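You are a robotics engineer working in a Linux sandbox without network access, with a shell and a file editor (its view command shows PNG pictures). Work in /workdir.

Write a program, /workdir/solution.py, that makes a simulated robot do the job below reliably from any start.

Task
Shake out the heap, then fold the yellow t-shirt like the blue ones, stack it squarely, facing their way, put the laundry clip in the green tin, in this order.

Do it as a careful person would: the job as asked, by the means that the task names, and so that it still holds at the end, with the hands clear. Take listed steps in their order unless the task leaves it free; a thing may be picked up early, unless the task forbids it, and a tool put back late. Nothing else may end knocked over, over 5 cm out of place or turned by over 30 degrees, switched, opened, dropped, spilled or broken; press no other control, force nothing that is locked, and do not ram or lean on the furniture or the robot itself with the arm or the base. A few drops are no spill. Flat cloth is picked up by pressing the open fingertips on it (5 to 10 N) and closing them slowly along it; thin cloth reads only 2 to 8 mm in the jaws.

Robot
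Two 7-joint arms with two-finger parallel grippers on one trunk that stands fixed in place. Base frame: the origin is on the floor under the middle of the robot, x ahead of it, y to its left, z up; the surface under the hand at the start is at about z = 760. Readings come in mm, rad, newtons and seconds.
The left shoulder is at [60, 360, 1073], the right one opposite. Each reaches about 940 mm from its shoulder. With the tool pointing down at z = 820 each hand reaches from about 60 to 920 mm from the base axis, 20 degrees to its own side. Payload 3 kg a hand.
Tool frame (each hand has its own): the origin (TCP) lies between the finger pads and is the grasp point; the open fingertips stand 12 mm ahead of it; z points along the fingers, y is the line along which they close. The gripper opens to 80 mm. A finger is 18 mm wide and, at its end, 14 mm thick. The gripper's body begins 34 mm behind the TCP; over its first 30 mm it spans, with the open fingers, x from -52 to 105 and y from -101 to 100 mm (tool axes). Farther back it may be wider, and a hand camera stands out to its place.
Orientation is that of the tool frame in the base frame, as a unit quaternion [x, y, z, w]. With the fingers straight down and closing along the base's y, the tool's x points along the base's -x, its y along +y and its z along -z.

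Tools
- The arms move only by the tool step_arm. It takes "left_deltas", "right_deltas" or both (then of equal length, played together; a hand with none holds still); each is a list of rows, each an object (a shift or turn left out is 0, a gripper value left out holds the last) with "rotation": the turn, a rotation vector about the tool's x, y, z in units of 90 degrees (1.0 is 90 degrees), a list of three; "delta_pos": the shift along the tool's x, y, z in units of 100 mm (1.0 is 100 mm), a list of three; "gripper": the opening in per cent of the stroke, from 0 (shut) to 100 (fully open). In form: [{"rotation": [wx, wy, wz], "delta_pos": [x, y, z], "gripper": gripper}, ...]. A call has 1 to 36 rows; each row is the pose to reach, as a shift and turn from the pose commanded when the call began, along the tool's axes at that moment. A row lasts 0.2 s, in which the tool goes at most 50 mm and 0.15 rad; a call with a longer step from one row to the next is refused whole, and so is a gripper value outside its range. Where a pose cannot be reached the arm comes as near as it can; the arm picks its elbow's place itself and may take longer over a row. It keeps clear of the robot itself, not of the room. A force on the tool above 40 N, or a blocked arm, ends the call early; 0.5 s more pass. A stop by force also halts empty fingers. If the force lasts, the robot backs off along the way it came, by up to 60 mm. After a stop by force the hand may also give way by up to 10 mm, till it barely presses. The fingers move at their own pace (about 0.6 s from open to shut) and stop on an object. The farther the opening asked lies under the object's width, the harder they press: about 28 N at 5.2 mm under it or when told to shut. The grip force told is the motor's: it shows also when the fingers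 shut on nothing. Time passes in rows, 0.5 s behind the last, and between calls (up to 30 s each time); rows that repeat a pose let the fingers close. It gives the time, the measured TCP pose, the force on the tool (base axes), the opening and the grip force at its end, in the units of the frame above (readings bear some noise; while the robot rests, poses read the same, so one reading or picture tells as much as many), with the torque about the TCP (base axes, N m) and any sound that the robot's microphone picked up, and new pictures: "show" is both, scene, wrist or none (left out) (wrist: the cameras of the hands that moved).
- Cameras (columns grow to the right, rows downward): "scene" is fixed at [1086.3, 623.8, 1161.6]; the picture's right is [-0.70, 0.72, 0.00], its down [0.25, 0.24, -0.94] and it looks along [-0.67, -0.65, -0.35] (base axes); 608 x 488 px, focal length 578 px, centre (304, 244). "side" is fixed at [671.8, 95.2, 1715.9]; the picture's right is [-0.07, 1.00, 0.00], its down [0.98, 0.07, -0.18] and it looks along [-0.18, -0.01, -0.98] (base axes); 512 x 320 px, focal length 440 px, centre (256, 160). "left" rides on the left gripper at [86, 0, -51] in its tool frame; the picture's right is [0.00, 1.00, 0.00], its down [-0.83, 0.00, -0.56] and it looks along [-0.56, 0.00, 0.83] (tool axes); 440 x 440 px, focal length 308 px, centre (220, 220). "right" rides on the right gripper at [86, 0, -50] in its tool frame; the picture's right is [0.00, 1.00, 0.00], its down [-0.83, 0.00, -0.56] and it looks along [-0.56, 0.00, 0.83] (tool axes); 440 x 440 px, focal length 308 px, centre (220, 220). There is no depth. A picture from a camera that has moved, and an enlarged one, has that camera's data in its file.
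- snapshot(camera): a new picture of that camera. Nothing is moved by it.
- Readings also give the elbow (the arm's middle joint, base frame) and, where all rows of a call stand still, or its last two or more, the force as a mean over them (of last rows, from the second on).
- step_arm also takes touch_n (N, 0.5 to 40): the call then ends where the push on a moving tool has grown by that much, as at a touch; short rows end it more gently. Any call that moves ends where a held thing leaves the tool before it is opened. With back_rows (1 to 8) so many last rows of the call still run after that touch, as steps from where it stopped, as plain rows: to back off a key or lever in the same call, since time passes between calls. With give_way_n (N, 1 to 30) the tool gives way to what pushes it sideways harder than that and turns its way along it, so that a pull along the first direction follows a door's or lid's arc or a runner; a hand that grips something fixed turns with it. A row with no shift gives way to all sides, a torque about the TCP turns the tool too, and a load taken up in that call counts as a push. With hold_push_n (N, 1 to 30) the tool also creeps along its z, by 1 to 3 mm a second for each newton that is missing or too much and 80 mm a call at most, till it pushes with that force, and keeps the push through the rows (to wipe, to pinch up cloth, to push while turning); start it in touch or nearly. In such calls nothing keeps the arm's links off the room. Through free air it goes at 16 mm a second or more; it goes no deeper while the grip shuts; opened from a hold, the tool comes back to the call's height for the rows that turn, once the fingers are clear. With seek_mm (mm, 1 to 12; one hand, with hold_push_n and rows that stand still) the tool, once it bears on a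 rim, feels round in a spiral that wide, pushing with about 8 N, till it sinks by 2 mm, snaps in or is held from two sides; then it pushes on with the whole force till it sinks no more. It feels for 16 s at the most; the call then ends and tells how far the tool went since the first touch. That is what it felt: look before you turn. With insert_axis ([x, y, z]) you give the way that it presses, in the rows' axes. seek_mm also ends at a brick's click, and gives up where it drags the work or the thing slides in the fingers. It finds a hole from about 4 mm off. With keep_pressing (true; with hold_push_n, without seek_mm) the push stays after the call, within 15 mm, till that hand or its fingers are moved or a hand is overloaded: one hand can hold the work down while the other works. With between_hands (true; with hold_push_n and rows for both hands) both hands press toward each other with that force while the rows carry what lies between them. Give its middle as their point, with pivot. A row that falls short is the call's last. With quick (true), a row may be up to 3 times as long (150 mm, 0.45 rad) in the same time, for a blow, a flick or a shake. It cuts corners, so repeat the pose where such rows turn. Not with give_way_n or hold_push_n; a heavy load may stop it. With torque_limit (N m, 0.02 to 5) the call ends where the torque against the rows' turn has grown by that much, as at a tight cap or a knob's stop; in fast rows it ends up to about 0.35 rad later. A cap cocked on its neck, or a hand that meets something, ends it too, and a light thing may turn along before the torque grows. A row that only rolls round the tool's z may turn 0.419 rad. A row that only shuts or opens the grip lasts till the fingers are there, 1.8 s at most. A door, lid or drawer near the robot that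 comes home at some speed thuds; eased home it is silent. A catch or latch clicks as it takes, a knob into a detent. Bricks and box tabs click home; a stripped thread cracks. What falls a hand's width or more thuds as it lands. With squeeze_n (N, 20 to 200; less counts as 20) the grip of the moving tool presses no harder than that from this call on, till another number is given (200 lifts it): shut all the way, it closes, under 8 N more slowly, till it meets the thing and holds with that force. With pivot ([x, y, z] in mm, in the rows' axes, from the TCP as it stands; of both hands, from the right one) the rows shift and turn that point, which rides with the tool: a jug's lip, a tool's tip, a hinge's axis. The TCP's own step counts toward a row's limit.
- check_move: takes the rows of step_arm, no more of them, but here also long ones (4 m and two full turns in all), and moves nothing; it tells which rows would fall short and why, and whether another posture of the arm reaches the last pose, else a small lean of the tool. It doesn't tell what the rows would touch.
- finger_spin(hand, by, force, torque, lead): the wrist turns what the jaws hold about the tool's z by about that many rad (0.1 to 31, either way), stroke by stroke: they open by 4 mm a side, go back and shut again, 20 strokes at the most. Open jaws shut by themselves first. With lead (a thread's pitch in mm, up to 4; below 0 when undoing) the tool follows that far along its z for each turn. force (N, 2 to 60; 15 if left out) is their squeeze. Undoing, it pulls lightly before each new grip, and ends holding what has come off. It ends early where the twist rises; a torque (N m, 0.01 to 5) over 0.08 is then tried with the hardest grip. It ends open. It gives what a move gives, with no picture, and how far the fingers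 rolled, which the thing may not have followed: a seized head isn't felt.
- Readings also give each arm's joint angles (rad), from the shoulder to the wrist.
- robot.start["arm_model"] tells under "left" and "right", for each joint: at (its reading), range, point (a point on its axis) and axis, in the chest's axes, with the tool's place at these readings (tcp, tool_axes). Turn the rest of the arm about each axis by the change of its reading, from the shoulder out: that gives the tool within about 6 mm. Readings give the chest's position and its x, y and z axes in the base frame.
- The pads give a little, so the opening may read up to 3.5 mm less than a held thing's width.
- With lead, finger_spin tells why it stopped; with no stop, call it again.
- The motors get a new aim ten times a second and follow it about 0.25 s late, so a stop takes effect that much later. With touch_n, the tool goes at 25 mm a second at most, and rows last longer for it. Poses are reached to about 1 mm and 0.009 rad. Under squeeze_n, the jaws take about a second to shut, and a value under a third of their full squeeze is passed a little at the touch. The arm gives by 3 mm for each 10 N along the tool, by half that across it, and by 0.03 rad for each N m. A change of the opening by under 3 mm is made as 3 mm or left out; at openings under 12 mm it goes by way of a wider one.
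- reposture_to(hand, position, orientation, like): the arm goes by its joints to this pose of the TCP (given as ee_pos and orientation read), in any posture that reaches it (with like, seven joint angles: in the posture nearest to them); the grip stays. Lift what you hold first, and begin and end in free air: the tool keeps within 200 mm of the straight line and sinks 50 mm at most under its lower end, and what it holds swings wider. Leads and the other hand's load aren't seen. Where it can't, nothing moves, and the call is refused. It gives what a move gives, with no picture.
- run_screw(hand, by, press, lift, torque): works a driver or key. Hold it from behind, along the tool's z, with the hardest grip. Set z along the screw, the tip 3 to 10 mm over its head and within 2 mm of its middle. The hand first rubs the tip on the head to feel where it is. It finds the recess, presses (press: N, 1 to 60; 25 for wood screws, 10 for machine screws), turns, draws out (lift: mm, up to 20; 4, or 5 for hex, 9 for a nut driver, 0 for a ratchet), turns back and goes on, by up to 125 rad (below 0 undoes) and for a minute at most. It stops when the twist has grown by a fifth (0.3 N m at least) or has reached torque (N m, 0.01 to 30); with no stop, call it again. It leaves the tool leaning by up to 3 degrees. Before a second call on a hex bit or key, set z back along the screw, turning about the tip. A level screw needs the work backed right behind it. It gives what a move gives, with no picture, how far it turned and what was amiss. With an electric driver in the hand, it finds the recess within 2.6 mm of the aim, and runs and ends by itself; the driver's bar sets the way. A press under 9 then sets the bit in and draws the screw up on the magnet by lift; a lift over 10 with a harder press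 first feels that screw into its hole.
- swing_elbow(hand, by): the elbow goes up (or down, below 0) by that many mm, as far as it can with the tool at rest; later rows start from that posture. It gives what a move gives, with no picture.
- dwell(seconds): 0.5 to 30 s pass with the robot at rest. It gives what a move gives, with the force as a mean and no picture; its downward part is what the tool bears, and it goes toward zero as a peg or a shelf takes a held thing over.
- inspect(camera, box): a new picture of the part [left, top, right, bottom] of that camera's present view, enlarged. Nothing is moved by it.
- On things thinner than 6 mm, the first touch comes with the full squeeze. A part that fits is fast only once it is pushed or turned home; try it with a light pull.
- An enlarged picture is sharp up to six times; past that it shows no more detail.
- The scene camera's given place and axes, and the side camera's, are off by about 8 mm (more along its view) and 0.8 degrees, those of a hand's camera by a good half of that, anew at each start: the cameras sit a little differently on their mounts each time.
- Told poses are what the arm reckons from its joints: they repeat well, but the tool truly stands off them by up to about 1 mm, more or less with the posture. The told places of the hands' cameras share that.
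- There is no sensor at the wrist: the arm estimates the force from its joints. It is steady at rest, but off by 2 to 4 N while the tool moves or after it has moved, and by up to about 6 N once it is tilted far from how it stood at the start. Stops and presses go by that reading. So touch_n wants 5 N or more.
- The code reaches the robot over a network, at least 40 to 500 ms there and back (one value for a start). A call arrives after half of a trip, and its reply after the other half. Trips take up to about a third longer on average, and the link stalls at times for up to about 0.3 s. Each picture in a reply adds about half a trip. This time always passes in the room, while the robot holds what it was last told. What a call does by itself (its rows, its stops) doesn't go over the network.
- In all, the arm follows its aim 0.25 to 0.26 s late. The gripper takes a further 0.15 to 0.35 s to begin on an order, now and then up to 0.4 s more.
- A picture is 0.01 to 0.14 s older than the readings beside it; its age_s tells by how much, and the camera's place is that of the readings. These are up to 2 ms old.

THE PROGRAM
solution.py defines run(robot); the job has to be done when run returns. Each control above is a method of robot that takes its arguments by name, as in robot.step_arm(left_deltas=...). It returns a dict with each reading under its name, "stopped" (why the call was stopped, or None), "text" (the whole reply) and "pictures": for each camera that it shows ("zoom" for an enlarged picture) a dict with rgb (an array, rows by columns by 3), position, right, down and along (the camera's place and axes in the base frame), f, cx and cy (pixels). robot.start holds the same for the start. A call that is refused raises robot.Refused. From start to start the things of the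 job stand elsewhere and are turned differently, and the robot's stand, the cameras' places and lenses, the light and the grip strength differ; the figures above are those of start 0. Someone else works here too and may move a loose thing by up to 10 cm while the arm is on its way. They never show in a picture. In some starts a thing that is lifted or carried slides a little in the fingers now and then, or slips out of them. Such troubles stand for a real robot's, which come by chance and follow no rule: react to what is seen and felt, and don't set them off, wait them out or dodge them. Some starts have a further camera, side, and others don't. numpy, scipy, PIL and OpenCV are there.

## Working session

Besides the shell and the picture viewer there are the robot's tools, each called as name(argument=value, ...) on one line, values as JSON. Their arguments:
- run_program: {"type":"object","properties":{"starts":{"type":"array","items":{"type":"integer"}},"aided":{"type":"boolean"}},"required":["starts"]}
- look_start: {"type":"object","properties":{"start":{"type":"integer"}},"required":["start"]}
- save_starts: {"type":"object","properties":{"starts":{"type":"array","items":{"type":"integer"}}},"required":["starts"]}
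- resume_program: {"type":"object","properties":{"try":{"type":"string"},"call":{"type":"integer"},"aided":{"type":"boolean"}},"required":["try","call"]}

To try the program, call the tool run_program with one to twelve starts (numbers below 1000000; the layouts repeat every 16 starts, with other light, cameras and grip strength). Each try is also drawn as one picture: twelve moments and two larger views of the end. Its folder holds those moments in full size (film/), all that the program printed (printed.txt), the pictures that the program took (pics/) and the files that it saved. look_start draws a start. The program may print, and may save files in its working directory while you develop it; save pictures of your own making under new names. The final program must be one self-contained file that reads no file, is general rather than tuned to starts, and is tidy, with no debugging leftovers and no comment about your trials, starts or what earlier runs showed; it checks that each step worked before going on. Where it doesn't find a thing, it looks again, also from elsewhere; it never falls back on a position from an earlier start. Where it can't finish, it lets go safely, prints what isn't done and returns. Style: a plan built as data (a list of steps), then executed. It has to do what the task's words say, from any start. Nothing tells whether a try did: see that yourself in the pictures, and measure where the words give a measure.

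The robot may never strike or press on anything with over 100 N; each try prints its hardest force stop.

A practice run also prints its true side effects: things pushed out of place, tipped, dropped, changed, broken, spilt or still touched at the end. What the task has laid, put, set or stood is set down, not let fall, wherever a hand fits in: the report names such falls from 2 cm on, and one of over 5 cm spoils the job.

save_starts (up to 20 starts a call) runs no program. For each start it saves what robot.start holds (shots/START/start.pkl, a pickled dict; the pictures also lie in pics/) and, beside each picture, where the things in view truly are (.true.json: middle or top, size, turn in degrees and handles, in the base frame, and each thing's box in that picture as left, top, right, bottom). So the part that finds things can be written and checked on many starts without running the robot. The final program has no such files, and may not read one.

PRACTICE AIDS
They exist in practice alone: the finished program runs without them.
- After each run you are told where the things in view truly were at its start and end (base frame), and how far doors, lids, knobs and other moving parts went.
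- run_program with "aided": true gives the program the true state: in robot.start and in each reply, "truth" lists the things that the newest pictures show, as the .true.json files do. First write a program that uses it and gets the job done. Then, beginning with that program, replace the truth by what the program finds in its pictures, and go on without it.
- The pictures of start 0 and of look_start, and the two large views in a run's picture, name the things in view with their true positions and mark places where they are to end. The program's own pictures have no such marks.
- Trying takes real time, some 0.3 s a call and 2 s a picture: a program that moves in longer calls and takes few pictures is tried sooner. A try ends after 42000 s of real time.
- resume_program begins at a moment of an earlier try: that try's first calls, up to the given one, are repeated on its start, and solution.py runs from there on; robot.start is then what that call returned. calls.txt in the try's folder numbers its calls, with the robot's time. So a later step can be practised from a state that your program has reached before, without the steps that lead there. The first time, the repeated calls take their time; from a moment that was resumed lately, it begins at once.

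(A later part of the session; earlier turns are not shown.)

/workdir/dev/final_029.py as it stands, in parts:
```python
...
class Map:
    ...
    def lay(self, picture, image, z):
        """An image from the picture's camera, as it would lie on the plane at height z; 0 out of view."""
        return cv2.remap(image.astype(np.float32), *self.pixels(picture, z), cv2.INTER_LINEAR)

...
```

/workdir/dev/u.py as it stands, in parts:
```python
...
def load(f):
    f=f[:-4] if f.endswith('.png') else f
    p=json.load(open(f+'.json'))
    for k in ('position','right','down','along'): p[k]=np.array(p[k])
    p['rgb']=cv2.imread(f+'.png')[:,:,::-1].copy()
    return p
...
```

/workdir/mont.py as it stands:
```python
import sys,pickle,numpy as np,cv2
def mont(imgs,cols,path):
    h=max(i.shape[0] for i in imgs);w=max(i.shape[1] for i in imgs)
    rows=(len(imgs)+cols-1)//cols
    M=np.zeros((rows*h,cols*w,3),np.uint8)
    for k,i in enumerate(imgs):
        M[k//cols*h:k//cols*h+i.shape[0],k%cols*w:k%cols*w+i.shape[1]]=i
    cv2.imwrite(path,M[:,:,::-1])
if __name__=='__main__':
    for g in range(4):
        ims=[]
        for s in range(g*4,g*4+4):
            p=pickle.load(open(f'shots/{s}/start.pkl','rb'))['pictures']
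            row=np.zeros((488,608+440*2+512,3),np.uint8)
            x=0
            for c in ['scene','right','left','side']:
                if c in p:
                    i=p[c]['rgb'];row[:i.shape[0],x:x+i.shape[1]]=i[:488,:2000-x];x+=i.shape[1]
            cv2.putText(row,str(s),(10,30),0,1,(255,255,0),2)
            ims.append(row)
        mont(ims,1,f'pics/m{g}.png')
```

```bash
cd /workdir && cat dev/f1.py && cat mk.sh && ls dev runs
```

```text
"""Shakes out the yellow t-shirt, folds it onto the pile of blue ones and puts the laundry clip in the green tin.

The shirt is hung from both hands and trailed onto the table, first by its sleeves and then by its hem, till it lies
flat and face up. It is folded across by a pinch along its waist, and its sides are folded in as it is laid on the
pile. Both hands must reach the pile for that, so its tray is slid nearer and back again afterwards.

Lengths are in mm and angles in degrees, in the robot's base frame.
"""
from collections import namedtuple
from contextlib import suppress

import cv2
import numpy as np
from scipy import ndimage
from scipy.spatial.transform import Rotation

X, Y, Z = np.eye(3)
HANDS = ("left", "right")
SIDE = {"left": 1.0, "right": -1.0}
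OTHER = {"left": "right", "right": "left"}
SHOULDER = {hand: np.array([60.0, 360.0 * SIDE[hand], 1073.0]) for hand in HANDS}
FINGERS_DOWN = np.diag([-1.0, 1.0, -1.0])
WRIST_REACH = 706.0
CAMERA = np.array([86.0, 0.0, -51.0])
CAMERA_CORNERS = np.array([[x, y, z] for x, z in ((69, -62), (86, -50), (104, -38)) for y in (-22, 22)], float)
BODY_SIZE = (58, 202)
BODY_OUTLINE = np.array([[x, y] for x in (-0.5, 0.5) for y in np.linspace(-0.5, 0.5, 5)]) * BODY_SIZE
TABLE = 760.0


class Trouble(Exception):
    """A step did not work out."""


def unit(v):
    return np.asarray(v, float) / max(np.linalg.norm(v), 1e-9)


def heading(yaw):
    return np.array([np.cos(np.radians(yaw)), np.sin(np.radians(yaw)), 0.0])


def bearing(v):
    return float(np.degrees(np.arctan2(v[1], v[0])))


def nearest(yaw, about, period=180.0):
    return (yaw - about + period / 2) % period - period / 2 + about


def level(p, z=0.0):
    return np.array([p[0], p[1], z], float)


def apart(p, q):
    return float(np.hypot(p[0] - q[0], p[1] - q[1]))


class Place(namedtuple("Place", "centre yaw")):
    """Where a thing lies on the table, and which way its own x axis points."""

    def at(self, ahead, left=0.0, z=0.0):
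        return level(self.centre, z) + ahead * heading(self.yaw) + left * heading(self.yaw + 90)

    def local(self, points):
        return (np.asarray(points)[..., :2] - self.centre[:2]) @ np.c_[heading(self.yaw), heading(self.yaw + 90)][:2]

    def covers(self, points, size, margin=0.0):
        return (np.abs(self.local(points)) < np.array(size[:2]) / 2 + margin).all(-1)

    def bounds(self, points):
        """The least and the greatest local coordinates of the points, but for the odd stray one."""
        return np.percentile(self.local(points), [0.5, 99.5], axis=0)


# ---------------------------------------------------------------- moving

def tool_axes(yaw, pitch=0.0, roll=0.0):
    """Fingers down, then pitched away from the camera's side, rolled, and turned about the vertical."""
    return Rotation.from_euler("ZXY", [yaw, roll, -pitch], degrees=True).as_matrix() @ FINGERS_DOWN


def stretch(hand, p, axes):
    """How far the wrist is from the shoulder with the tool at this pose."""
    out = p - 207.0 * axes[:, 2] - SHOULDER[hand]
    return np.linalg.norm(out - 88.0 * unit(out - (out @ axes[:, 2]) * axes[:, 2]))


def leaned(hand, p, axes):
    """The tool's axes, leaned away from the shoulder as far as it takes to reach p."""
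    if stretch(hand, p, axes) <= WRIST_REACH:
        return axes
    hinge = unit(np.cross(axes[:, 2], p - SHOULDER[hand]))
    low, high = 0.0, max(0.0, np.arccos(axes[:, 2] @ unit(p - SHOULDER[hand])) - np.arctan2(88.0, 207.0))
    for _ in range(9):
        middle = (low + high) / 2
        if stretch(hand, p, Rotation.from_rotvec(hinge * middle).as_matrix() @ axes) > WRIST_REACH:
            low = middle
        else:
            high = middle
    return Rotation.from_rotvec(hinge * high).as_matrix() @ axes


def keeps_off(spots, yaw, place, size, margin=0.0):
    """Whether the body of a hand that stands upright at these spots keeps off a thing."""
    outline = spots[..., None, :2] + BODY_OUTLINE @ np.array([heading(yaw), heading(yaw + 90)])[:, :2]
    return ~place.covers(outline, size, margin).any(-1)


def rotation_from(a, b):
    return Rotation.from_matrix(a.T @ b).as_rotvec()


def turned(axes, rotation):
    return axes @ Rotation.from_rotvec(rotation).as_matrix()


def to(p=None, yaw=None, pitch=None, roll=None, grip=None):
    """One hand's part of a waypoint; what is left out stays as it is."""
    aim = [*([None] * 3 if p is None else p), yaw, pitch, roll]
    return np.array([np.nan if v is None else v for v in aim], float), grip


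def pair(middle, span, turn=0.0, pitch=(0, 0), tilt=(0, 0), grip=None):
    """Both hands side by side with their cameras outward; turn swings the left one away from the robot.

    Pitch leans a hand toward its camera, tilt leans it toward the side that faced the robot before the turn.
    """
    half = heading(90 - turn) * span / 2
    return {hand: to(np.asarray(middle) + SIDE[hand] * half, -90 * SIDE[hand] - turn, p, t * SIDE[hand], grip)
            for hand, p, t in zip(HANDS, pitch, tilt)}


def paced(waypoint, step):
    """The waypoint, approached in rows of at most this length."""
    return {**waypoint, "step": step}


PAUSE = {}
Row = namedtuple("Row", "p axes grip aim")


class Arms:
    """Plays waypoints, each a dict of to() by hand, as rows of step_arm."""

    def __init__(self, robot):
        self.robot = robot
        self.now = robot.start
        self.told = {hand: (self.position(hand), self.axes(hand)) for hand in HANDS}
        self.aim = {}
        for hand in HANDS:
            yaw, roll, pitch = Rotation.from_matrix(self.axes(hand) @ FINGERS_DOWN).as_euler("ZXY", degrees=True)
            self.aim[hand] = np.r_[self.position(hand), nearest(yaw, -45 * SIDE[hand], 360), -pitch, roll]

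    def position(self, hand):
        return np.array(self.now[hand + "_ee_pos"], float)

    def axes(self, hand):
        return Rotation.from_quat(self.now[hand + "_orientation"]).as_matrix()

    def opening(self, hand):
        return self.now[hand + "_opening"]

    def span(self):
        return apart(self.position("left"), self.position("right"))

    def shifted(self, shift, hands=HANDS, grip=None):
        return {hand: to(self.aim[hand][:3] + shift, grip=grip) for hand in hands}

    def rows(self, way, step, turn):
        """Cuts the way into rows that shift by at most step and turn by at most turn (rad)."""
        hands = [hand for hand in HANDS if any(hand in waypoint for waypoint in way)]
        aim = {hand: self.aim[hand] for hand in hands}
        last = {hand: self.told[hand] for hand in hands}
        rows = []
        for waypoint in way:
            wish = {hand: waypoint.get(hand, to()) for hand in hands}
            change = {hand: np.nan_to_num(wish[hand][0] - aim[hand]) for hand in hands}
            stride = waypoint.get("step", step)
            count = int(np.ceil(max(max(np.linalg.norm(c[:3]) / stride, np.radians(np.linalg.norm(c[3:])) / turn, 1)
                                    for c in change.values()) - 1e-6))
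            for _ in range(count):
                aim = {hand: aim[hand] + change[hand] / count for hand in hands}
                pose = {hand: (a[:3], leaned(hand, a[:3], tool_axes(*a[3:]))) for hand, a in aim.items()}
                moves = {hand: (pose[hand][0] - last[hand][0], rotation_from(last[hand][1], pose[hand][1]))
                         for hand in hands}
                parts = int(np.ceil(max(max(np.linalg.norm(d) / (stride + 4), np.linalg.norm(r) / (turn + 0.008), 1)
                                        for d, r in moves.values())))
                for k in np.arange(1, parts + 1) / parts:
                    rows.append({hand: Row(last[hand][0] + k * d, turned(last[hand][1], k * r), wish[hand][1],
                                           aim[hand]) for hand, (d, r) in moves.items()})
                last = pose
        return rows

    def delta(self, hand, row):
        p, axes = self.told[hand]
        delta = {"delta_pos": (axes.T @ (row.p - p) / 100).tolist(),
                 "rotation": (rotation_from(axes, row.axes) / (np.pi / 2)).tolist()}
        if row.grip is not None:
            delta["gripper"] = float(np.clip(row.grip / 0.8, 0, 100))
        return delta

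    def miss(self, hand, row):
        """How far the hand is from a row; a turn counts as the travel of a point 150 mm away."""
        return max(np.linalg.norm(self.position(hand) - row.p),
                   150 * np.linalg.norm(rotation_from(self.axes(hand), row.axes)))

    def play(self, *way, step=45.0, turn=0.138, show="none", **options):
        """Tells whether the hands got to the last waypoint."""
        rows = self.rows(way, step, turn)
        pressing = "hold_push_n" in options
        for first in range(0, len(rows), 36):
            batch = rows[first:first + 36]
            deltas = {hand + "_deltas": [self.delta(hand, row[hand]) for row in batch] for hand in batch[0]}
            self.now = self.robot.step_arm(**deltas, **options, show=show if first + 36 >= len(rows) else "none")
            arrived = not self.now["stopped"]
            for hand, row in batch[-1].items():
                self.aim[hand] = row.aim
                if self.now["stopped"] or pressing or self.miss(hand, row) > 14:
                    reached = min((row[hand] for row in batch), key=lambda row: self.miss(hand, row))
                    self.aim[hand] = np.r_[self.position(hand), reached.aim[3:]]
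                    arrived &= pressing or self.miss(hand, row) < 30
                true_to_row = np.linalg.norm(rotation_from(self.axes(hand), row.axes)) < 0.03
                self.told[hand] = (self.position(hand), row.axes if true_to_row else self.axes(hand))
            if not arrived:
                return False
        return True

    def go(self, *way, **options):
        if not self.play(*way, **options):
            raise Trouble(self.now["stopped"] or "a hand did not get where it was sent")

    def fly(self, *way, step=90.0, **options):
        """A brisk move through free air."""
        self.go(*way, step=step, turn=0.3, quick=True, **options)

    def release(self, hands=HANDS, gap=45, lift=90):
        self.go({hand: to(grip=gap) for hand in hands}, self.shifted(lift * Z, hands))

    def unwind(self):
        """Brings raised arms whose upper joints have wound up against each other back to the posture they began in."""
        for hand in HANDS:
            like = np.array(self.robot.start[hand + "_joint angles"])
            if abs(self.now[hand + "_joint angles"][2] - like[2]) > 0.7 and self.position(hand)[2] > TABLE + 190:
                like[6] += SIDE[hand] * np.radians(self.aim[hand][3])
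                with suppress(self.robot.Refused):
                    reply = self.robot.reposture_to(hand=hand, position=self.position(hand).tolist(),
                                                    orientation=list(self.now[hand + "_orientation"]),
                                                    like=like.tolist())
                    self.now = {**reply, "pictures": self.now["pictures"]}
                    self.told[hand] = (self.position(hand), self.axes(hand))
                log(self, 'unwind')  #dbg

    def view(self, hand):
        return self.now["pictures"][hand]
#!/bin/bash
# mk.sh dev | final
cd /workdir/dev
if [ "$1" = final ]; then cat f1.py f2.py f3.py | grep -v '#dbg' > /workdir/solution.py; else cat f1.py f2.py f3.py fdbg.py ${2:-} > /workdir/solution.py; fi
python3 -m py_compile /workdir/solution.py && echo built
dev:
base.py
col.npy
dbg.py
e1.py
e10.py
e11.py
e12.py
e2.py
e24.py
e25.py
e26.py
e27.py
e3.py
e4.py
e5.py
e6.py
e7.py
e8.py
e9.py
ed.py
f1.py
f1_023.py
f1_024.py
f1_025.py
f1_026.py
f2.py
f2_024.py
f2_025.py
f2_026.py
f2_028.py
f3.py
f3_017.py
f3_022.py
f3_023.py
f3_024.py
f3_025.py
f3_026.py
f3_027.py
f3_028.py
fake.py
fake2.py
fdbg.py
final_026.py
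final_029.py
geo.py
lg.py
pk.py
sm.sh
t1.py
t10.py
t11.py
t12.py
t13.py
t14.py
t15.py
t16.py
t17.py
t18.py
t19.py
t2.py
t20.py
t21.py
t24.py
t25.py
t26.py
t27.py
t28.py
t29.py
t3.py
t30.py
t31.py
t32.py
t33.py
t34.py
t35.py
t36.py
t37.py
t38.py
t39.py
t4.py
t40.py
t41.py
t42.py
t5.py
t6.py
t7.py
t8.py
t9.py
tl.py
u.py
v.py
vis.py
x1.py
x2.py
x3.py
x4.py
x5.py
x6.py

runs:
002_start6
003_start0
004_start0
004_start11
004_start2
004_start5
005_start0
005_start1
005_start10
005_start12
005_start2
005_start3
005_start4
005_start5
005_start8
005_start9
006_start0
006_start1
006_start10
006_start11
006_start2
006_start3
006_start4
006_start5
006_start6
006_start7
006_start8
006_start9
007_start4
008_start10
009_start4
010_start10
010_start4
010_start6
010_start8
011_start4
012_start4
013_start1
013_start10
013_start15
013_start4
013_start6
013_start8
014_start4
015_start0
015_start1
015_start10
015_start11
015_start12
015_start15
015_start2
015_start3
015_start4
015_start8
015_start9
016_start0
016_start1
016_start11
016_start16
016_start20
016_start3
016_start4
016_start8
017_start0
017_start1
017_start10
017_start11
017_start12
017_start15
017_start2
017_start3
017_start4
017_start5
017_start8
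017_start9
018_start0
018_start1
018_start11
018_start12
018_start15
018_start4
018_start6
018_start9
019_start0
019_start11
019_start14
019_start15
019_start2
019_start4
019_start6
020_start0
020_start11
020_start15
020_start6
020_start9
021_start0
021_start11
021_start6
021_start9
022_start0
022_start1
022_start11
022_start15
022_start2
022_start3
022_start4
022_start5
022_start6
022_start7
022_start8
022_start9
023_start0
023_start1
023_start10
023_start11
023_start12
023_start13
023_start14
023_start2
023_start3
023_start5
023_start7
023_start8
024_start17
024_start19
024_start22
024_start25
024_start26
024_start27
024_start28
024_start29
024_start30
024_start31
024_start32
024_start36
025_start17
025_start19
025_start22
025_start25
025_start26
025_start27
025_start28
025_start29
025_start30
025_start31
025_start32
025_start36
026_start50
026_start52
026_start53
026_start54
026_start55
026_start56
026_start57
026_start58
026_start60
026_start61
026_start63
026_start64
027_start17
027_start19
027_start27
027_start30
027_start50
027_start52
027_start54
027_start55
027_start56
027_start57
027_start58
027_start61
028_start17
028_start19
028_start27
028_start30
028_start50
028_start52
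028_start55
028_start56
028_start57
028_start58
028_start60
028_start63
029_start65
029_start66
029_start67
029_start68
029_start69
029_start70
029_start71
029_start72
029_start74
029_start75
029_start78
029_start79
```

```bash
cd /workdir && sed -n 318,375p dev/f3.py; cat dev/fdbg.py; for f in t36 t38 t40 t41 t42 t28; do echo "=== $f"; cat dev/$f.py; done
```

```text
        def short_by(distance):
            return {hand: to(hold.at(0, 0, floor + 15) - distance * tool_axes(hold.yaw, pitches[hand])[:, 2],
                             hold.yaw, pitches[hand], 0, gap) for hand, hold in holds.items()}

        mark('over')  #dbg
        self.arms.fly(short_by(155), paced(short_by(64), 45), paced(short_by(feel), 10))
        for _ in range(3):
            mark('pinched!')  #dbg
            grips = [gap] * (5 + feel // 3) + [0]
            self.arms.go(*[{hand: to(grip=grip) for hand in holds} for grip in grips], hold_push_n=force)
            holds = {hand: hold for hand, hold in holds.items() if self.arms.opening(hand) < 1.5}
            if not holds:
                return
            note('TROUBLE again', list(holds))  #dbg
            gap, force = gap + 6, force + 2
            self.arms.go(short_by(feel + 8), PAUSE, PAUSE, short_by(feel))
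        raise Trouble("the fingers get no cloth")

    def pinch_across(self, middle, reach):
        """Pinches a ridge across the shirt, each hand as far out from the middle as its reach says."""
        self.pinch({hand: Place(middle.at(0, SIDE[hand] * reach[hand]), middle.yaw - 90 * SIDE[hand])
                    for hand in HANDS}, 36)

    def check_hold(self):
        for hand in HANDS:
            if self.arms.opening(hand) < 0.8:
                raise Trouble(f"the {hand} hand holds no cloth")

    def shake(self, stroke, times):
        mark('shaken!')  #dbg
        self.arms.go(*[self.arms.shifted(np.array(stroke) * k) for k in [1, 0] * times + [0]],
                     step=140, turn=0.43, quick=True)
        self.check_hold()

    def shake_and_trail(self):
        """Hangs the shirt taut between the hands, shakes it and trails it onto the table, still holding it.

        Tells how far to the left of the middle its tail comes to lie.
        """
        arms = self.arms

        def at(x, z, span):
            return pair([x, self.lane, z], span)

        span = min(arms.span(), 340)
        mark('hang')  #dbg
        arms.fly(arms.shifted(130 * Z), at(660, 1050, span), at(520, 1170, span), step=70)
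        mark('widened')  #dbg
        taut = not arms.play(at(520, 1170, 378), step=15, touch_n=7)
        self.check_hold()
        span = arms.span() - 14 * taut
        arms.go(at(520, 1170, span))
        self.shake((40, 0, -70), 3)
        mark('trail!')  #dbg
        arms.go(paced(at(self.edge - 58, 960, span), 80), at(680, 880, span), at(self.edge + 212, 900, span),
                step=55, quick=True, show="wrist")
        self.shirt = np.array([670, self.lane])


import time, sys
T0=time.time(); TAG=['']; TRUE={}
def note(*a):
    with open('log.txt','a') as f, np.printoptions(precision=1,suppress=True): print(*a,file=f)
def mark(t): TAG[0]=t
def learn(now):
    for t in now.get('truth') or []:
        TRUE['low' if t['name']=='folded blue t-shirt' and t['centre'][2]<790 else t['name']]=t
def log(b,tag):
    learn(b.now); I=lambda v:[int(round(x)) for x in v]; n=b.now
    note('%-9s t=%.1f real=%.0f'%(tag,n['time'],time.time()-T0),'L',I(b.position('left')),b.opening('left'),I(n['left_ft_force']),'R',I(b.position('right')),b.opening('right'),I(n['right_ft_force']), (n['stopped'] or '')[:110])
    t=[t for t in n.get('truth') or [] if t['name']=='yellow t-shirt']
    note('      own %s neck %s open %s top %s'%([I(c) for c in t[0]['own_corners']],I(t[0]['neck']),t[0]['lies_open'],t[0]['top_z']) if t and 'own_corners' in t[0] else '      -')
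    note('      j',[round(x,1) for x in n['left_joint angles']],[round(x,1) for x in n['right_joint angles']])
    for l in n['text'].split('\n'):
        if 'reach' in l or 'short' in l or 'sound' in l or 'left the' in l: note('      !',l[:200])
_play=Arms.play
def play_logged(self,*a,**k):
    tag=TAG[0]; TAG[0]=''
    if tag.endswith('!'): k['show']='both'; tag=tag[:-1]
    if not tag:
        f=sys._getframe(1)
        while f.f_code.co_name in('go','fly'): f=f.f_back
        tag='.'+f.f_code.co_name
    r=_play(self,*a,**k); log(self,tag+('' if r else ' FAIL')); return r
Arms.play=play_logged
def compare(job,name,place):
    t=TRUE.get({'pile':'folded blue t-shirt','clip':'laundry clip','tin':'green tin','tray':'flat wooden tray','basket':'shallow wicker basket'}[name])
    note('   seen',name,place.centre[:2],'%.1f'%place.yaw,*(('err',(place.centre-t['centre'])[:2],'%.1f'%nearest(place.yaw-t['yaw'],0,90)) if t else ()))
def report(job):
    job.arms.robot.snapshot(camera='scene')
    for n in ('yellow t-shirt','folded blue t-shirt','low','flat wooden tray'): note('   TRUE',TRUE.get(n))
def setup(job):
    learn(job.arms.now); s=job.arms.now
    k=int(s['left_ee_pos'][0]*10)+int(s['right_ee_pos'][0]*10); job.k=k
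    note('var',k)
=== t36
# t36.py RUN START a b : wrist pictures with the shirt mask's outline
from u import *
G={}; exec(open('/workdir/solution.py').read(),G)
r=f'/workdir/runs/{sys.argv[1]}_start{sys.argv[2]}'
F=sorted(glob.glob(r+'/pics/*_left.png')+glob.glob(r+'/pics/*_right.png')); F=[f for f in F if sys.argv[5] in f.split('/')[-1]] if len(sys.argv)>5 else F
print(len(F)); ims=[]
for f in F[int(sys.argv[3]):int(sys.argv[4])]:
    p=load(f); m=G['shirt_in'](p); im=np.clip(p['rgb']*1.3,0,255).astype(np.uint8)
    c,_=cv2.findContours(m.astype(np.uint8),cv2.RETR_EXTERNAL,cv2.CHAIN_APPROX_NONE); cv2.drawContours(im,c,-1,(0,255,255),2)
    im=cv2.resize(im,(220,220),interpolation=cv2.INTER_AREA); cv2.putText(im,f.split('/')[-1][:5],(5,15),0,.5,(255,255,255),1); ims.append(im)
mont(ims,8,'/workdir/pics/a.png')
=== t38
from u import *
G={}; exec(open('f1.py').read()+open('f2.py').read()+"\ndef note(*a): print('   ',*a)\n",G)
np.set_printoptions(precision=1,suppress=True)
s=sys.argv[2]
for n in sys.argv[3:]:
    p=load(f'/workdir/runs/{sys.argv[1]}_start{s}/pics/{n}_left.png'); print(n,p['position'],p['right'])
    c=G['Cloth']([p],p['position'][:2]-[0,251],764,553); print(len(c.points))
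    sh=c.face((0,180),.5)
    if sh:
        w=G['Place'](sh.at(-21),G['nearest'](sh.yaw,0))
        print(sh.centre[:2].round(),round(sh.yaw,1),[c.extent(w.centre,G['heading'](w.yaw+a))-26 for a in(90,-90)])
=== t40
from u import *
G={}; exec(open('/workdir/dev/final_029.py').read(),G)
nd=G['ndimage']; seen={}; rows=[]
for r in sorted(glob.glob('/workdir/runs/02[3-9]_start*')):
    if len(glob.glob(r+'/pics/*_left.json'))>20: seen.setdefault(int(r.split('start')[1]),[]).append(r)
def tab(q):
    r0,y0,_=G['tones'](q); A=G['Map']((700,q['position'][1]),120,400); sn=A.seen(q,760)
    R,Y=A.lay(q,r0,760)[sn],A.lay(q,y0,760)[sn]; k=(R>0.03)&(R<.45)&(Y<.6)&(Y>.05)
    return np.percentile(R[k],35),np.percentile(Y[k],35)
for s,rs in sorted(seen.items()):
  for r in rs[::-1]:
    F=[f for f in sorted(glob.glob(r+'/pics/*_left.png')) if json.load(open(f[:-4]+'.json'))['along'][2]<-.995]
    if len(F)<2: continue
    p=load(F[-1]); red,yel,g=G['tones'](p); c=G['Cloth']([p],p['position'],822,553,0)
    if len(c.points)<5000: continue
    sh=c.face([10],.3)
    if not sh: continue
    def at(P,z):
        uv=np.rint(proj(p,np.array([G['level'](q,z) for q in P]))).astype(int); return np.median(red[uv[:,1],uv[:,0]]),np.median(yel[uv[:,1],uv[:,0]])
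    pr=at([sh.at(a,b) for a in(-2,4,10) for b in(-10,0,10)],822); toe=at([sh.at(a,b) for a,b,_ in G['PAW'][1:]],822); st=at([sh.at(a,b) for a in(80,100,120) for b in(-50,0,50)],822)
    T=tab(load(r+'/pics/000_left.png')); T2=tab(p)
    a=load(F[0]); bl=nd.binary_erosion(G['coloured'](a,'blue'),iterations=4); B=[np.median(v[bl]) for v in G['tones'](a)[:2]]
    rows.append((s,*T,*T2,*pr,*toe,*st,*B)); break
R=np.array(rows); print(len(R))
N=['table0','table2','pad','toe','shirt','blue']
for k,n in enumerate(N):
    r,y=R[:,1+2*k],R[:,2+2*k]; i=y-r; i0=R[:,2]-R[:,1]
    print('%-7s'%n,'r',np.percentile(r,[0,50,100]).round(2),'y',np.percentile(y,[0,50,100]).round(2),'idx',np.percentile(i,[0,50,100]).round(2),'sd r y idx %.3f %.3f %.3f'%(r.std(),y.std(),i.std()),'after %.3f %.3f %.3f'%((r-R[:,1]).std(),(y-R[:,2]).std(),(i-i0).std()),'slope %.2f'%np.polyfit(i0,i,1)[0])
print(R[R[:,0]==75].round(2))
TR=np.array([tab(load(rs[-1]+'/pics/000_right.png')) for rs in seen.values()]); print('right',np.percentile(TR,[0,50,100],axis=0).round(2).T,np.percentile(TR[:,1]-TR[:,0],[0,50,100]).round(2))
=== t41
# t41.py RUN START : the overhead views of either hand
from u import *
G={}; exec(open('/workdir/solution.py').read(),G)
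r=f'/workdir/runs/{sys.argv[1]}_start{sys.argv[2]}'; ims=[]; last=None
for f in sorted(glob.glob(r+'/pics/*_left.png')+glob.glob(r+'/pics/*_right.png')):
    j=json.load(open(f[:-4]+'.json')); n=f.split('/')[-1][:3]
    if not(abs(j['right'][0])>.99 and 1110<j['position'][2]<1140) or n==last: continue
    last=n; p=load(f); m=G['shirt_in'](p); im=np.clip(p['rgb']*1.1,0,255).astype(np.uint8)
    c,_=cv2.findContours(m.astype(np.uint8),cv2.RETR_EXTERNAL,cv2.CHAIN_APPROX_NONE); cv2.drawContours(im,c,-1,(0,255,255),1)
    if 'right' in f: im=im[::-1,::-1]
    im=cv2.resize(im,(220,220),interpolation=cv2.INTER_AREA); cv2.putText(im,f.split('/')[-1][:5],(5,15),0,.5,(255,255,255),1); ims.append(im)
print(len(ims)); mont(ims[:56],8,'/workdir/pics/a.png')
=== t42
from u import *
G={}; exec(open('/workdir/dev/final_029.py').read(),G)
for rs in sys.argv[1:]:
    r='/workdir/runs/%s_start%s'%tuple(rs.split(':')); last=None; o=[]
    for f in sorted(glob.glob(r+'/pics/*_left.png')+glob.glob(r+'/pics/*_right.png')):
        j=json.load(open(f[:-4]+'.json')); n=f.split('/')[-1][:3]
        if not(abs(j['right'][0])>.99 and 1110<j['position'][2]<1140) or n==last: continue
        last=n; p=load(f); both=glob.glob(r+f'/pics/{n}_*t.png')
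        c=G['Cloth']([p],[690,p['position'][1]-251*np.sign(p['right'][0])],764,553,0)
        if len(c.points): o.append('%s%s:%d/%d%s'%(n,'' if len(both)==1 else 'B',len(c.points)*4/1000,c.points[:,0].min()-553,'H' if c.hem() else ''))
    print(rs,*o)
=== t28
# t28.py RUN : last overhead picture of the stack, in the pile's frame, with the pile's outline; sizes
from u import *
G={}; exec(open('/workdir/dev/final_026.py').read(),G)
run=sys.argv[1]; ims=[]; ims2=[]
for r in sorted(glob.glob(f'/workdir/runs/{run}_start*'),key=lambda r:int(r.split('start')[1])):
    P=[load(f) for f in sorted(glob.glob(r+'/pics/*_left.png'))]
    k=[i for i,p in enumerate(P) if p['along'][2]<-0.995]
    s=r.split('start')[1]
    if len(k)<3: print(s,'only',len(k)); continue
    a,b=P[k[-3]],P[k[-1]]
    pile=G['find_pile'](a,a['position'])
    def top(p,z):
        U,V=np.meshgrid(np.arange(160,-160,-.8),np.arange(150,-150,-.8),indexing='ij')
        W=pile.at(0,0,z)+U[...,None]*G['heading'](pile.yaw)+V[...,None]*G['heading'](pile.yaw+90)
        uv=proj(p,W).astype(np.float32); return cv2.remap(p['rgb'],uv[...,0]-.5,uv[...,1]-.5,cv2.INTER_CUBIC)
    A,B=top(a,800),top(b,820)
    blue=G['patches'](G['coloured']({'rgb':A},'blue'))[0]; yel=G['shirt_in']({'rgb':B})
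    def ext(m):
        i,j=np.nonzero(m); u,v=160-.8*i,150-.8*j; return np.r_[np.percentile(u,[.2,99.8]),np.percentile(v,[.2,99.8])]
    eb,ey=ext(blue),ext(yel)
    print(s,'n',len(k),'blue',eb.round(),'yellow',ey.round(),'beyond (near far right left)',((ey-eb)*[-1,1,-1,1]).round(),'size %.0f x %.0f vs %.0f x %.0f'%(ey[1]-ey[0],ey[3]-ey[2],eb[1]-eb[0],eb[3]-eb[2]),'fill %.2f'%(yel.sum()*.64/((ey[1]-ey[0])*(ey[3]-ey[2]))))
    B=np.clip(B*(170/np.percentile(B[yel][:,0],60)),0,255).astype(np.uint8)
    c,_=cv2.findContours(G['ndimage'].binary_fill_holes(blue).astype(np.uint8),cv2.RETR_EXTERNAL,cv2.CHAIN_APPROX_NONE); cv2.drawContours(B,c,-1,(0,255,255),1)
    cv2.putText(B,s,(5,20),0,.7,(255,255,255),2); ims.append(B)
mont(ims,4,'/workdir/pics/a.png')
```

```bash
cd /workdir/dev && cat u.py && cat > t43.py <<'E'
# table colour per start and camera, from the start pictures
from u import *
G={}; exec(open('/workdir/dev/final_029.py').read(),G)
seen={}
for r in sorted(glob.glob('/workdir/runs/0*_start*')):
    if os.path.exists(r+'/pics/000_left.png'): seen[int(r.split('start')[1])]=r
def tab(q,pc):
    r0,y0,g=G['tones'](q); A=G['Map']((720,q['position'][1]),110,400); sn=A.seen(q,760)
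    R,Y=A.lay(q,r0,760)[sn],A.lay(q,y0,760)[sn]
    k=(R>0.03)&(R<.45)&(Y<.6)&(Y>.05)
    H,a,b=np.histogram2d(R,Y,bins=(np.arange(0,.45,.01),np.arange(.05,.6,.01)))
    H=G['ndimage'].gaussian_filter(H,2); i,j=np.unravel_index(H.argmax(),H.shape)
    return np.percentile(R[k],pc),np.percentile(Y[k],pc),a[i]+.005,b[j]+.005,k.mean()
for s,r in sorted(seen.items()):
    print(s,*[np.round(tab(load(r+f'/pics/000_{h}.png'),25),2) for h in('left','right')])
E
python3 t43.py; python3 t42.py 029:72 029:75 029:79 029:65
```

```text
import json,glob,pickle,cv2,numpy as np,sys
sys.path.insert(0,'/workdir')
from mont import mont
def load(f):
    f=f[:-4] if f.endswith('.png') else f
    p=json.load(open(f+'.json'))
    for k in ('position','right','down','along'): p[k]=np.array(p[k])
    p['rgb']=cv2.imread(f+'.png')[:,:,::-1].copy()
    return p
def start(s): return pickle.load(open(f'/workdir/shots/{s}/start.pkl','rb'))
def things(s):
    T={}
    for f in glob.glob(f'/workdir/shots/{s}/pics/*.true.json'):
        for t in json.load(open(f))['things']: T[t['name']]=t
    return T
def proj(p,P):
    d=np.asarray(P,float)-p['position']; z=d@p['along']
    return np.stack([p['cx']+p['f']*(d@p['right'])/z,p['cy']+p['f']*(d@p['down'])/z],-1)
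def ortho(p,x0,x1,y0,y1,z=760,res=1.0):
    X,Y=np.meshgrid(np.arange(x1,x0,-res),np.arange(y1,y0,-res),indexing='ij')
    uv=proj(p,np.stack([X,Y,np.full_like(X,z)],-1)).astype(np.float32)
    return cv2.remap(p['rgb'],uv[...,0]-.5,uv[...,1]-.5,cv2.INTER_CUBIC)
029:72 023B:21/47 036B:46/11 050:76/-1H 053B:77/-1 056B:77/-1 072:52/101 085:36/131 097:99/-5 107B:40/-33 119:92/5H 122B:100/-3H 134B:52/13 146:72/11 158:64/57 169:26/175 181:42/129 192:31/131 203:56/45 208B:55/53 219:61/55H 230:52/85 241:47/61 252:33/161 262:31/167H 265B:32/153 267B:33/157H 277:27/177 288:26/177 299:31/165H 301B:31/173 303B:31/173 314:36/175H 316B:38/179 318B:39/179 329:32/193 339:53/63 350:77/23H 352B:80/25H 362:111/-117H 364B:91/-11H 373B:58/-17 385B:58/-15
029:75 023B:29/55 037:62/105H 040B:62/109H 052:102/-25 054B:103/-23 057B:103/-25 070:66/67 083:102/-9H 086B:100/-9H 096:106/-9 098B:111/-9 111:78/-9 122:98/-11 134:78/17 146:90/3H 148B:86/9H 157:98/-9 160B:98/-9 162B:98/-9 173:67/79 184:97/-13H 187B:97/-13H 196:107/-9 198B:109/-9 208B:65/-17 220B:64/-17
029:79 033B:33/53 050:87/-9H 053B:88/-15H 066:103/-115H 068B:82/-7H 071B:82/-7H 086:91/-13H 088B:93/-11H 100:105/-115H 102B:85/-9H 113B:62/-23 126B:62/-25
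029:65 023B:33/53 037:72/55H 040B:72/55H 053:110/-123H 056B:93/-7H 068B:62/-13 082B:62/-13 123B:48/-31 135:61/31 146:69/49 158:91/-11H 160B:90/-9H 170:98/-115H 173B:81/-9H 183B:63/-13 195B:63/-15Traceback (most recent call last):
  File "/workdir/dev/t43.py", line 6, in <module>
    if os.path.exists(r+'/pics/000_left.png'): seen[int(r.split('start')[1])]=r
       ^^
NameError: name 'os' is not defined. Did you forget to import 'os'?
```

```bash
cd /workdir/dev && sed -i '2i import os' t43.py && python3 t43.py
```

```text
Traceback (most recent call last):
  File "/workdir/dev/t43.py", line 16, in <module>
    print(s,*[np.round(tab(load(r+f'/pics/000_{h}.png'),25),2) for h in('left','right')])
                           ~~~~^^^^^^^^^^^^^^^^^^^^^^^^
  File "/workdir/dev/u.py", line 6, in load
    p=json.load(open(f+'.json'))
                ~~~~^^^^^^^^^^^
FileNotFoundError: [Errno 2] No such file or directory: '/workdir/runs/002_start6/pics/000_left.json'
```

```bash
cd /workdir/dev && sed -i "s#os.path.exists(r+'/pics/000_left.png')#os.path.exists(r+'/pics/000_left.json') and os.path.exists(r+'/pics/000_right.json')#" t43.py && python3 t43.py
```

```text
17 [0.18 0.25 0.18 0.26 0.65] [0.26 0.35 0.26 0.36 0.66]
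19 [0.23 0.32 0.24 0.34 0.67] [0.25 0.38 0.26 0.39 0.68]
27 [0.19 0.32 0.2  0.34 0.68] [0.17 0.32 0.18 0.34 0.69]
30 [0.22 0.31 0.22 0.33 0.75] [0.21 0.33 0.2  0.33 0.74]
50 [0.23 0.31 0.24 0.33 0.61] [0.27 0.35 0.28 0.36 0.68]
52 [0.21 0.33 0.22 0.34 0.56] [0.24 0.37 0.24 0.38 0.66]
53 [0.22 0.34 0.22 0.36 0.69] [0.32 0.43 0.32 0.44 0.6 ]
54 [0.22 0.25 0.22 0.26 0.79] [0.25 0.31 0.26 0.33 0.66]
55 [0.24 0.26 0.24 0.27 0.74] [0.3  0.37 0.3  0.38 0.64]
56 [0.23 0.34 0.24 0.34 0.71] [0.24 0.38 0.26 0.48 0.6 ]
57 [0.14 0.28 0.15 0.29 0.72] [0.19 0.3  0.18 0.31 0.75]
58 [0.23 0.34 0.24 0.34 0.62] [0.24 0.38 0.29 0.52 0.67]
60 [0.19 0.3  0.2  0.31 0.74] [0.25 0.34 0.26 0.34 0.66]
61 [0.25 0.28 0.26 0.29 0.62] [0.24 0.33 0.29 0.48 0.71]
63 [0.24 0.33 0.24 0.34 0.81] [0.24 0.37 0.24 0.38 0.67]
64 [0.26 0.34 0.26 0.36 0.79] [0.23 0.38 0.24 0.39 0.64]
65 [0.23 0.26 0.24 0.27 0.76] [0.22 0.32 0.22 0.33 0.68]
66 [0.24 0.29 0.24 0.31 0.66] [0.31 0.38 0.32 0.39 0.69]
67 [0.25 0.32 0.26 0.34 0.72] [0.26 0.38 0.26 0.38 0.67]
68 [0.24 0.28 0.24 0.29 0.69] [0.3  0.37 0.3  0.38 0.7 ]
69 [0.23 0.32 0.24 0.33 0.59] [0.25 0.37 0.26 0.38 0.69]
70 [0.21 0.31 0.22 0.32 0.74] [0.26 0.36 0.26 0.37 0.67]
71 [0.22 0.29 0.22 0.3  0.67] [0.29 0.37 0.3  0.38 0.67]
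72 [0.18 0.25 0.18 0.26 0.76] [0.28 0.38 0.3  0.48 0.67]
74 [0.19 0.27 0.2  0.29 0.71] [0.21 0.36 0.24 0.44 0.76]
75 [0.18 0.38 0.18 0.39 0.6 ] [0.27 0.36 0.26 0.37 0.71]
78 [0.22 0.28 0.22 0.3  0.66] [0.2  0.34 0.24 0.48 0.67]
79 [0.21 0.31 0.22 0.32 0.72] [0.27 0.38 0.28 0.39 0.64]
```

```bash
cd /workdir/dev && cat > t44.py <<'E'
# does the start picture's table colour predict the shirt's colour, for either camera?
from u import *
import os
G={}; exec(open('/workdir/dev/final_029.py').read(),G); nd=G['ndimage']
seen={}
for r in sorted(glob.glob('/workdir/runs/02[6-9]_start*')):
    if os.path.exists(r+'/pics/000_left.json') and os.path.exists(r+'/pics/000_right.json'): seen[int(r.split('start')[1])]=r
def tab(q,pc,off,half):
    r0,y0,g=G['tones'](q); A=G['Map']((720,q['position'][1]+off),120,half); sn=A.seen(q,760)
    R,Y=A.lay(q,r0,760)[sn],A.lay(q,y0,760)[sn]
    k=(R>0.03)&(R<.45)&(Y<.6)&(Y>.05)
    return np.percentile(R[k],pc),np.percentile(Y[k],pc)
D={}
for h in('left','right'):
    rows=[]
    for s,r in sorted(seen.items()):
        S=[];T=[]
        for f in sorted(glob.glob(r+f'/pics/*_{h}.png')):
            j=json.load(open(f[:-4]+'.json'))
            if not(abs(j['right'][0])>.99 and 1110<j['position'][2]<1140): continue
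            p=load(f); m=nd.binary_erosion(G['shirt_in'](p),iterations=3); red,yel,g=G['tones'](p)
            if m.sum()<3000: continue
            S.append([np.median(red[m]),np.median(yel[m])])
            if len(S)>2: break
        q=load(r+f'/pics/000_{h}.png'); m=nd.binary_erosion(G['shirt_in'](q),iterations=3); red,yel,g=G['tones'](q)
        own=[np.median(red[m]),np.median(yel[m])] if m.sum()>300 else [np.nan]*2
        rows.append([s,*np.mean(S,0),*own,*[v for a in((35,0,400),(20,0,400),(10,0,400),(25,150,180)) for v in tab(q,*a)]])
    R=np.array(rows); D[h]=R
    print(h,'shirt',R[:,1:3].mean(0).round(3),'sd',R[:,1:3].std(0).round(3),'idx sd %.3f'%(R[:,2]-R[:,1]).std())
    for k,n in enumerate(['own','35','20','10','side']):
        E=R[:,3+2*k:5+2*k]; d=R[:,1:3]-E
        print('  ',n,np.nanmean(E,0).round(3),np.nanstd(E,0).round(3),'resid',np.nanstd(d,0).round(3),'idx %.3f'%np.nanstd(d[:,1]-d[:,0]))
E
python3 t44.py
```

```text
left shirt [0.357 1.066] sd [0.029 0.049] idx sd 0.045
   own [0.403 1.051] [0.092 0.074] resid [0.092 0.04 ] idx 0.074
   35 [0.221 0.308] [0.026 0.033] resid [0.008 0.025] idx 0.021
   20 [0.214 0.298] [0.026 0.032] resid [0.008 0.026] idx 0.021
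   10 [0.207 0.29 ] [0.026 0.032] resid [0.008 0.027] idx 0.022
   side [0.213 0.298] [0.026 0.032] resid [0.008 0.026] idx 0.021
right shirt [0.364 1.093] sd [0.038 0.048] idx sd 0.034
   own [0.373 1.109] [0.037 0.061] resid [0.006 0.031] idx 0.027
   35 [0.257 0.369] [0.035 0.028] resid [0.013 0.031] idx 0.021
   20 [0.245 0.351] [0.036 0.028] resid [0.013 0.03 ] idx 0.021
   10 [0.236 0.339] [0.036 0.028] resid [0.013 0.03 ] idx 0.021
   side [0.243 0.348] [0.037 0.028] resid [0.013 0.03 ] idx 0.021
```

```bash
cd /workdir/dev && cat > t45.py <<'E'
from u import *
G={}; exec(open('/workdir/dev/final_029.py').read(),G); nd=G['ndimage']
ims=[]
for a in sys.argv[1:]:
    run,s,n=a.split(':'); p=load(f'/workdir/runs/{run}_start{s}/pics/{n}.png'); red,yel,g=G['tones'](p)
    im=np.clip(p['rgb']*1.2,0,255).astype(np.uint8); m=G['shirt_in'](p)
    c,_=cv2.findContours(m.astype(np.uint8),cv2.RETR_EXTERNAL,cv2.CHAIN_APPROX_NONE); cv2.drawContours(im,c,-1,(0,255,255),1)
    i=yel-red; k=np.zeros_like(im); k[i>.25]=(0,0,255); k[i>.33]=(0,255,0); k[i>.42]=(255,255,0); k[(i>.25)&(red<.03)]=(255,0,0)
    ims+=[im,k]
mont(ims,4,'/workdir/pics/a.png')
E
python3 t45.py 029:72:023_left 029:72:023_right 029:75:023_left 029:65:023_left
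```

```text
(no output)
```

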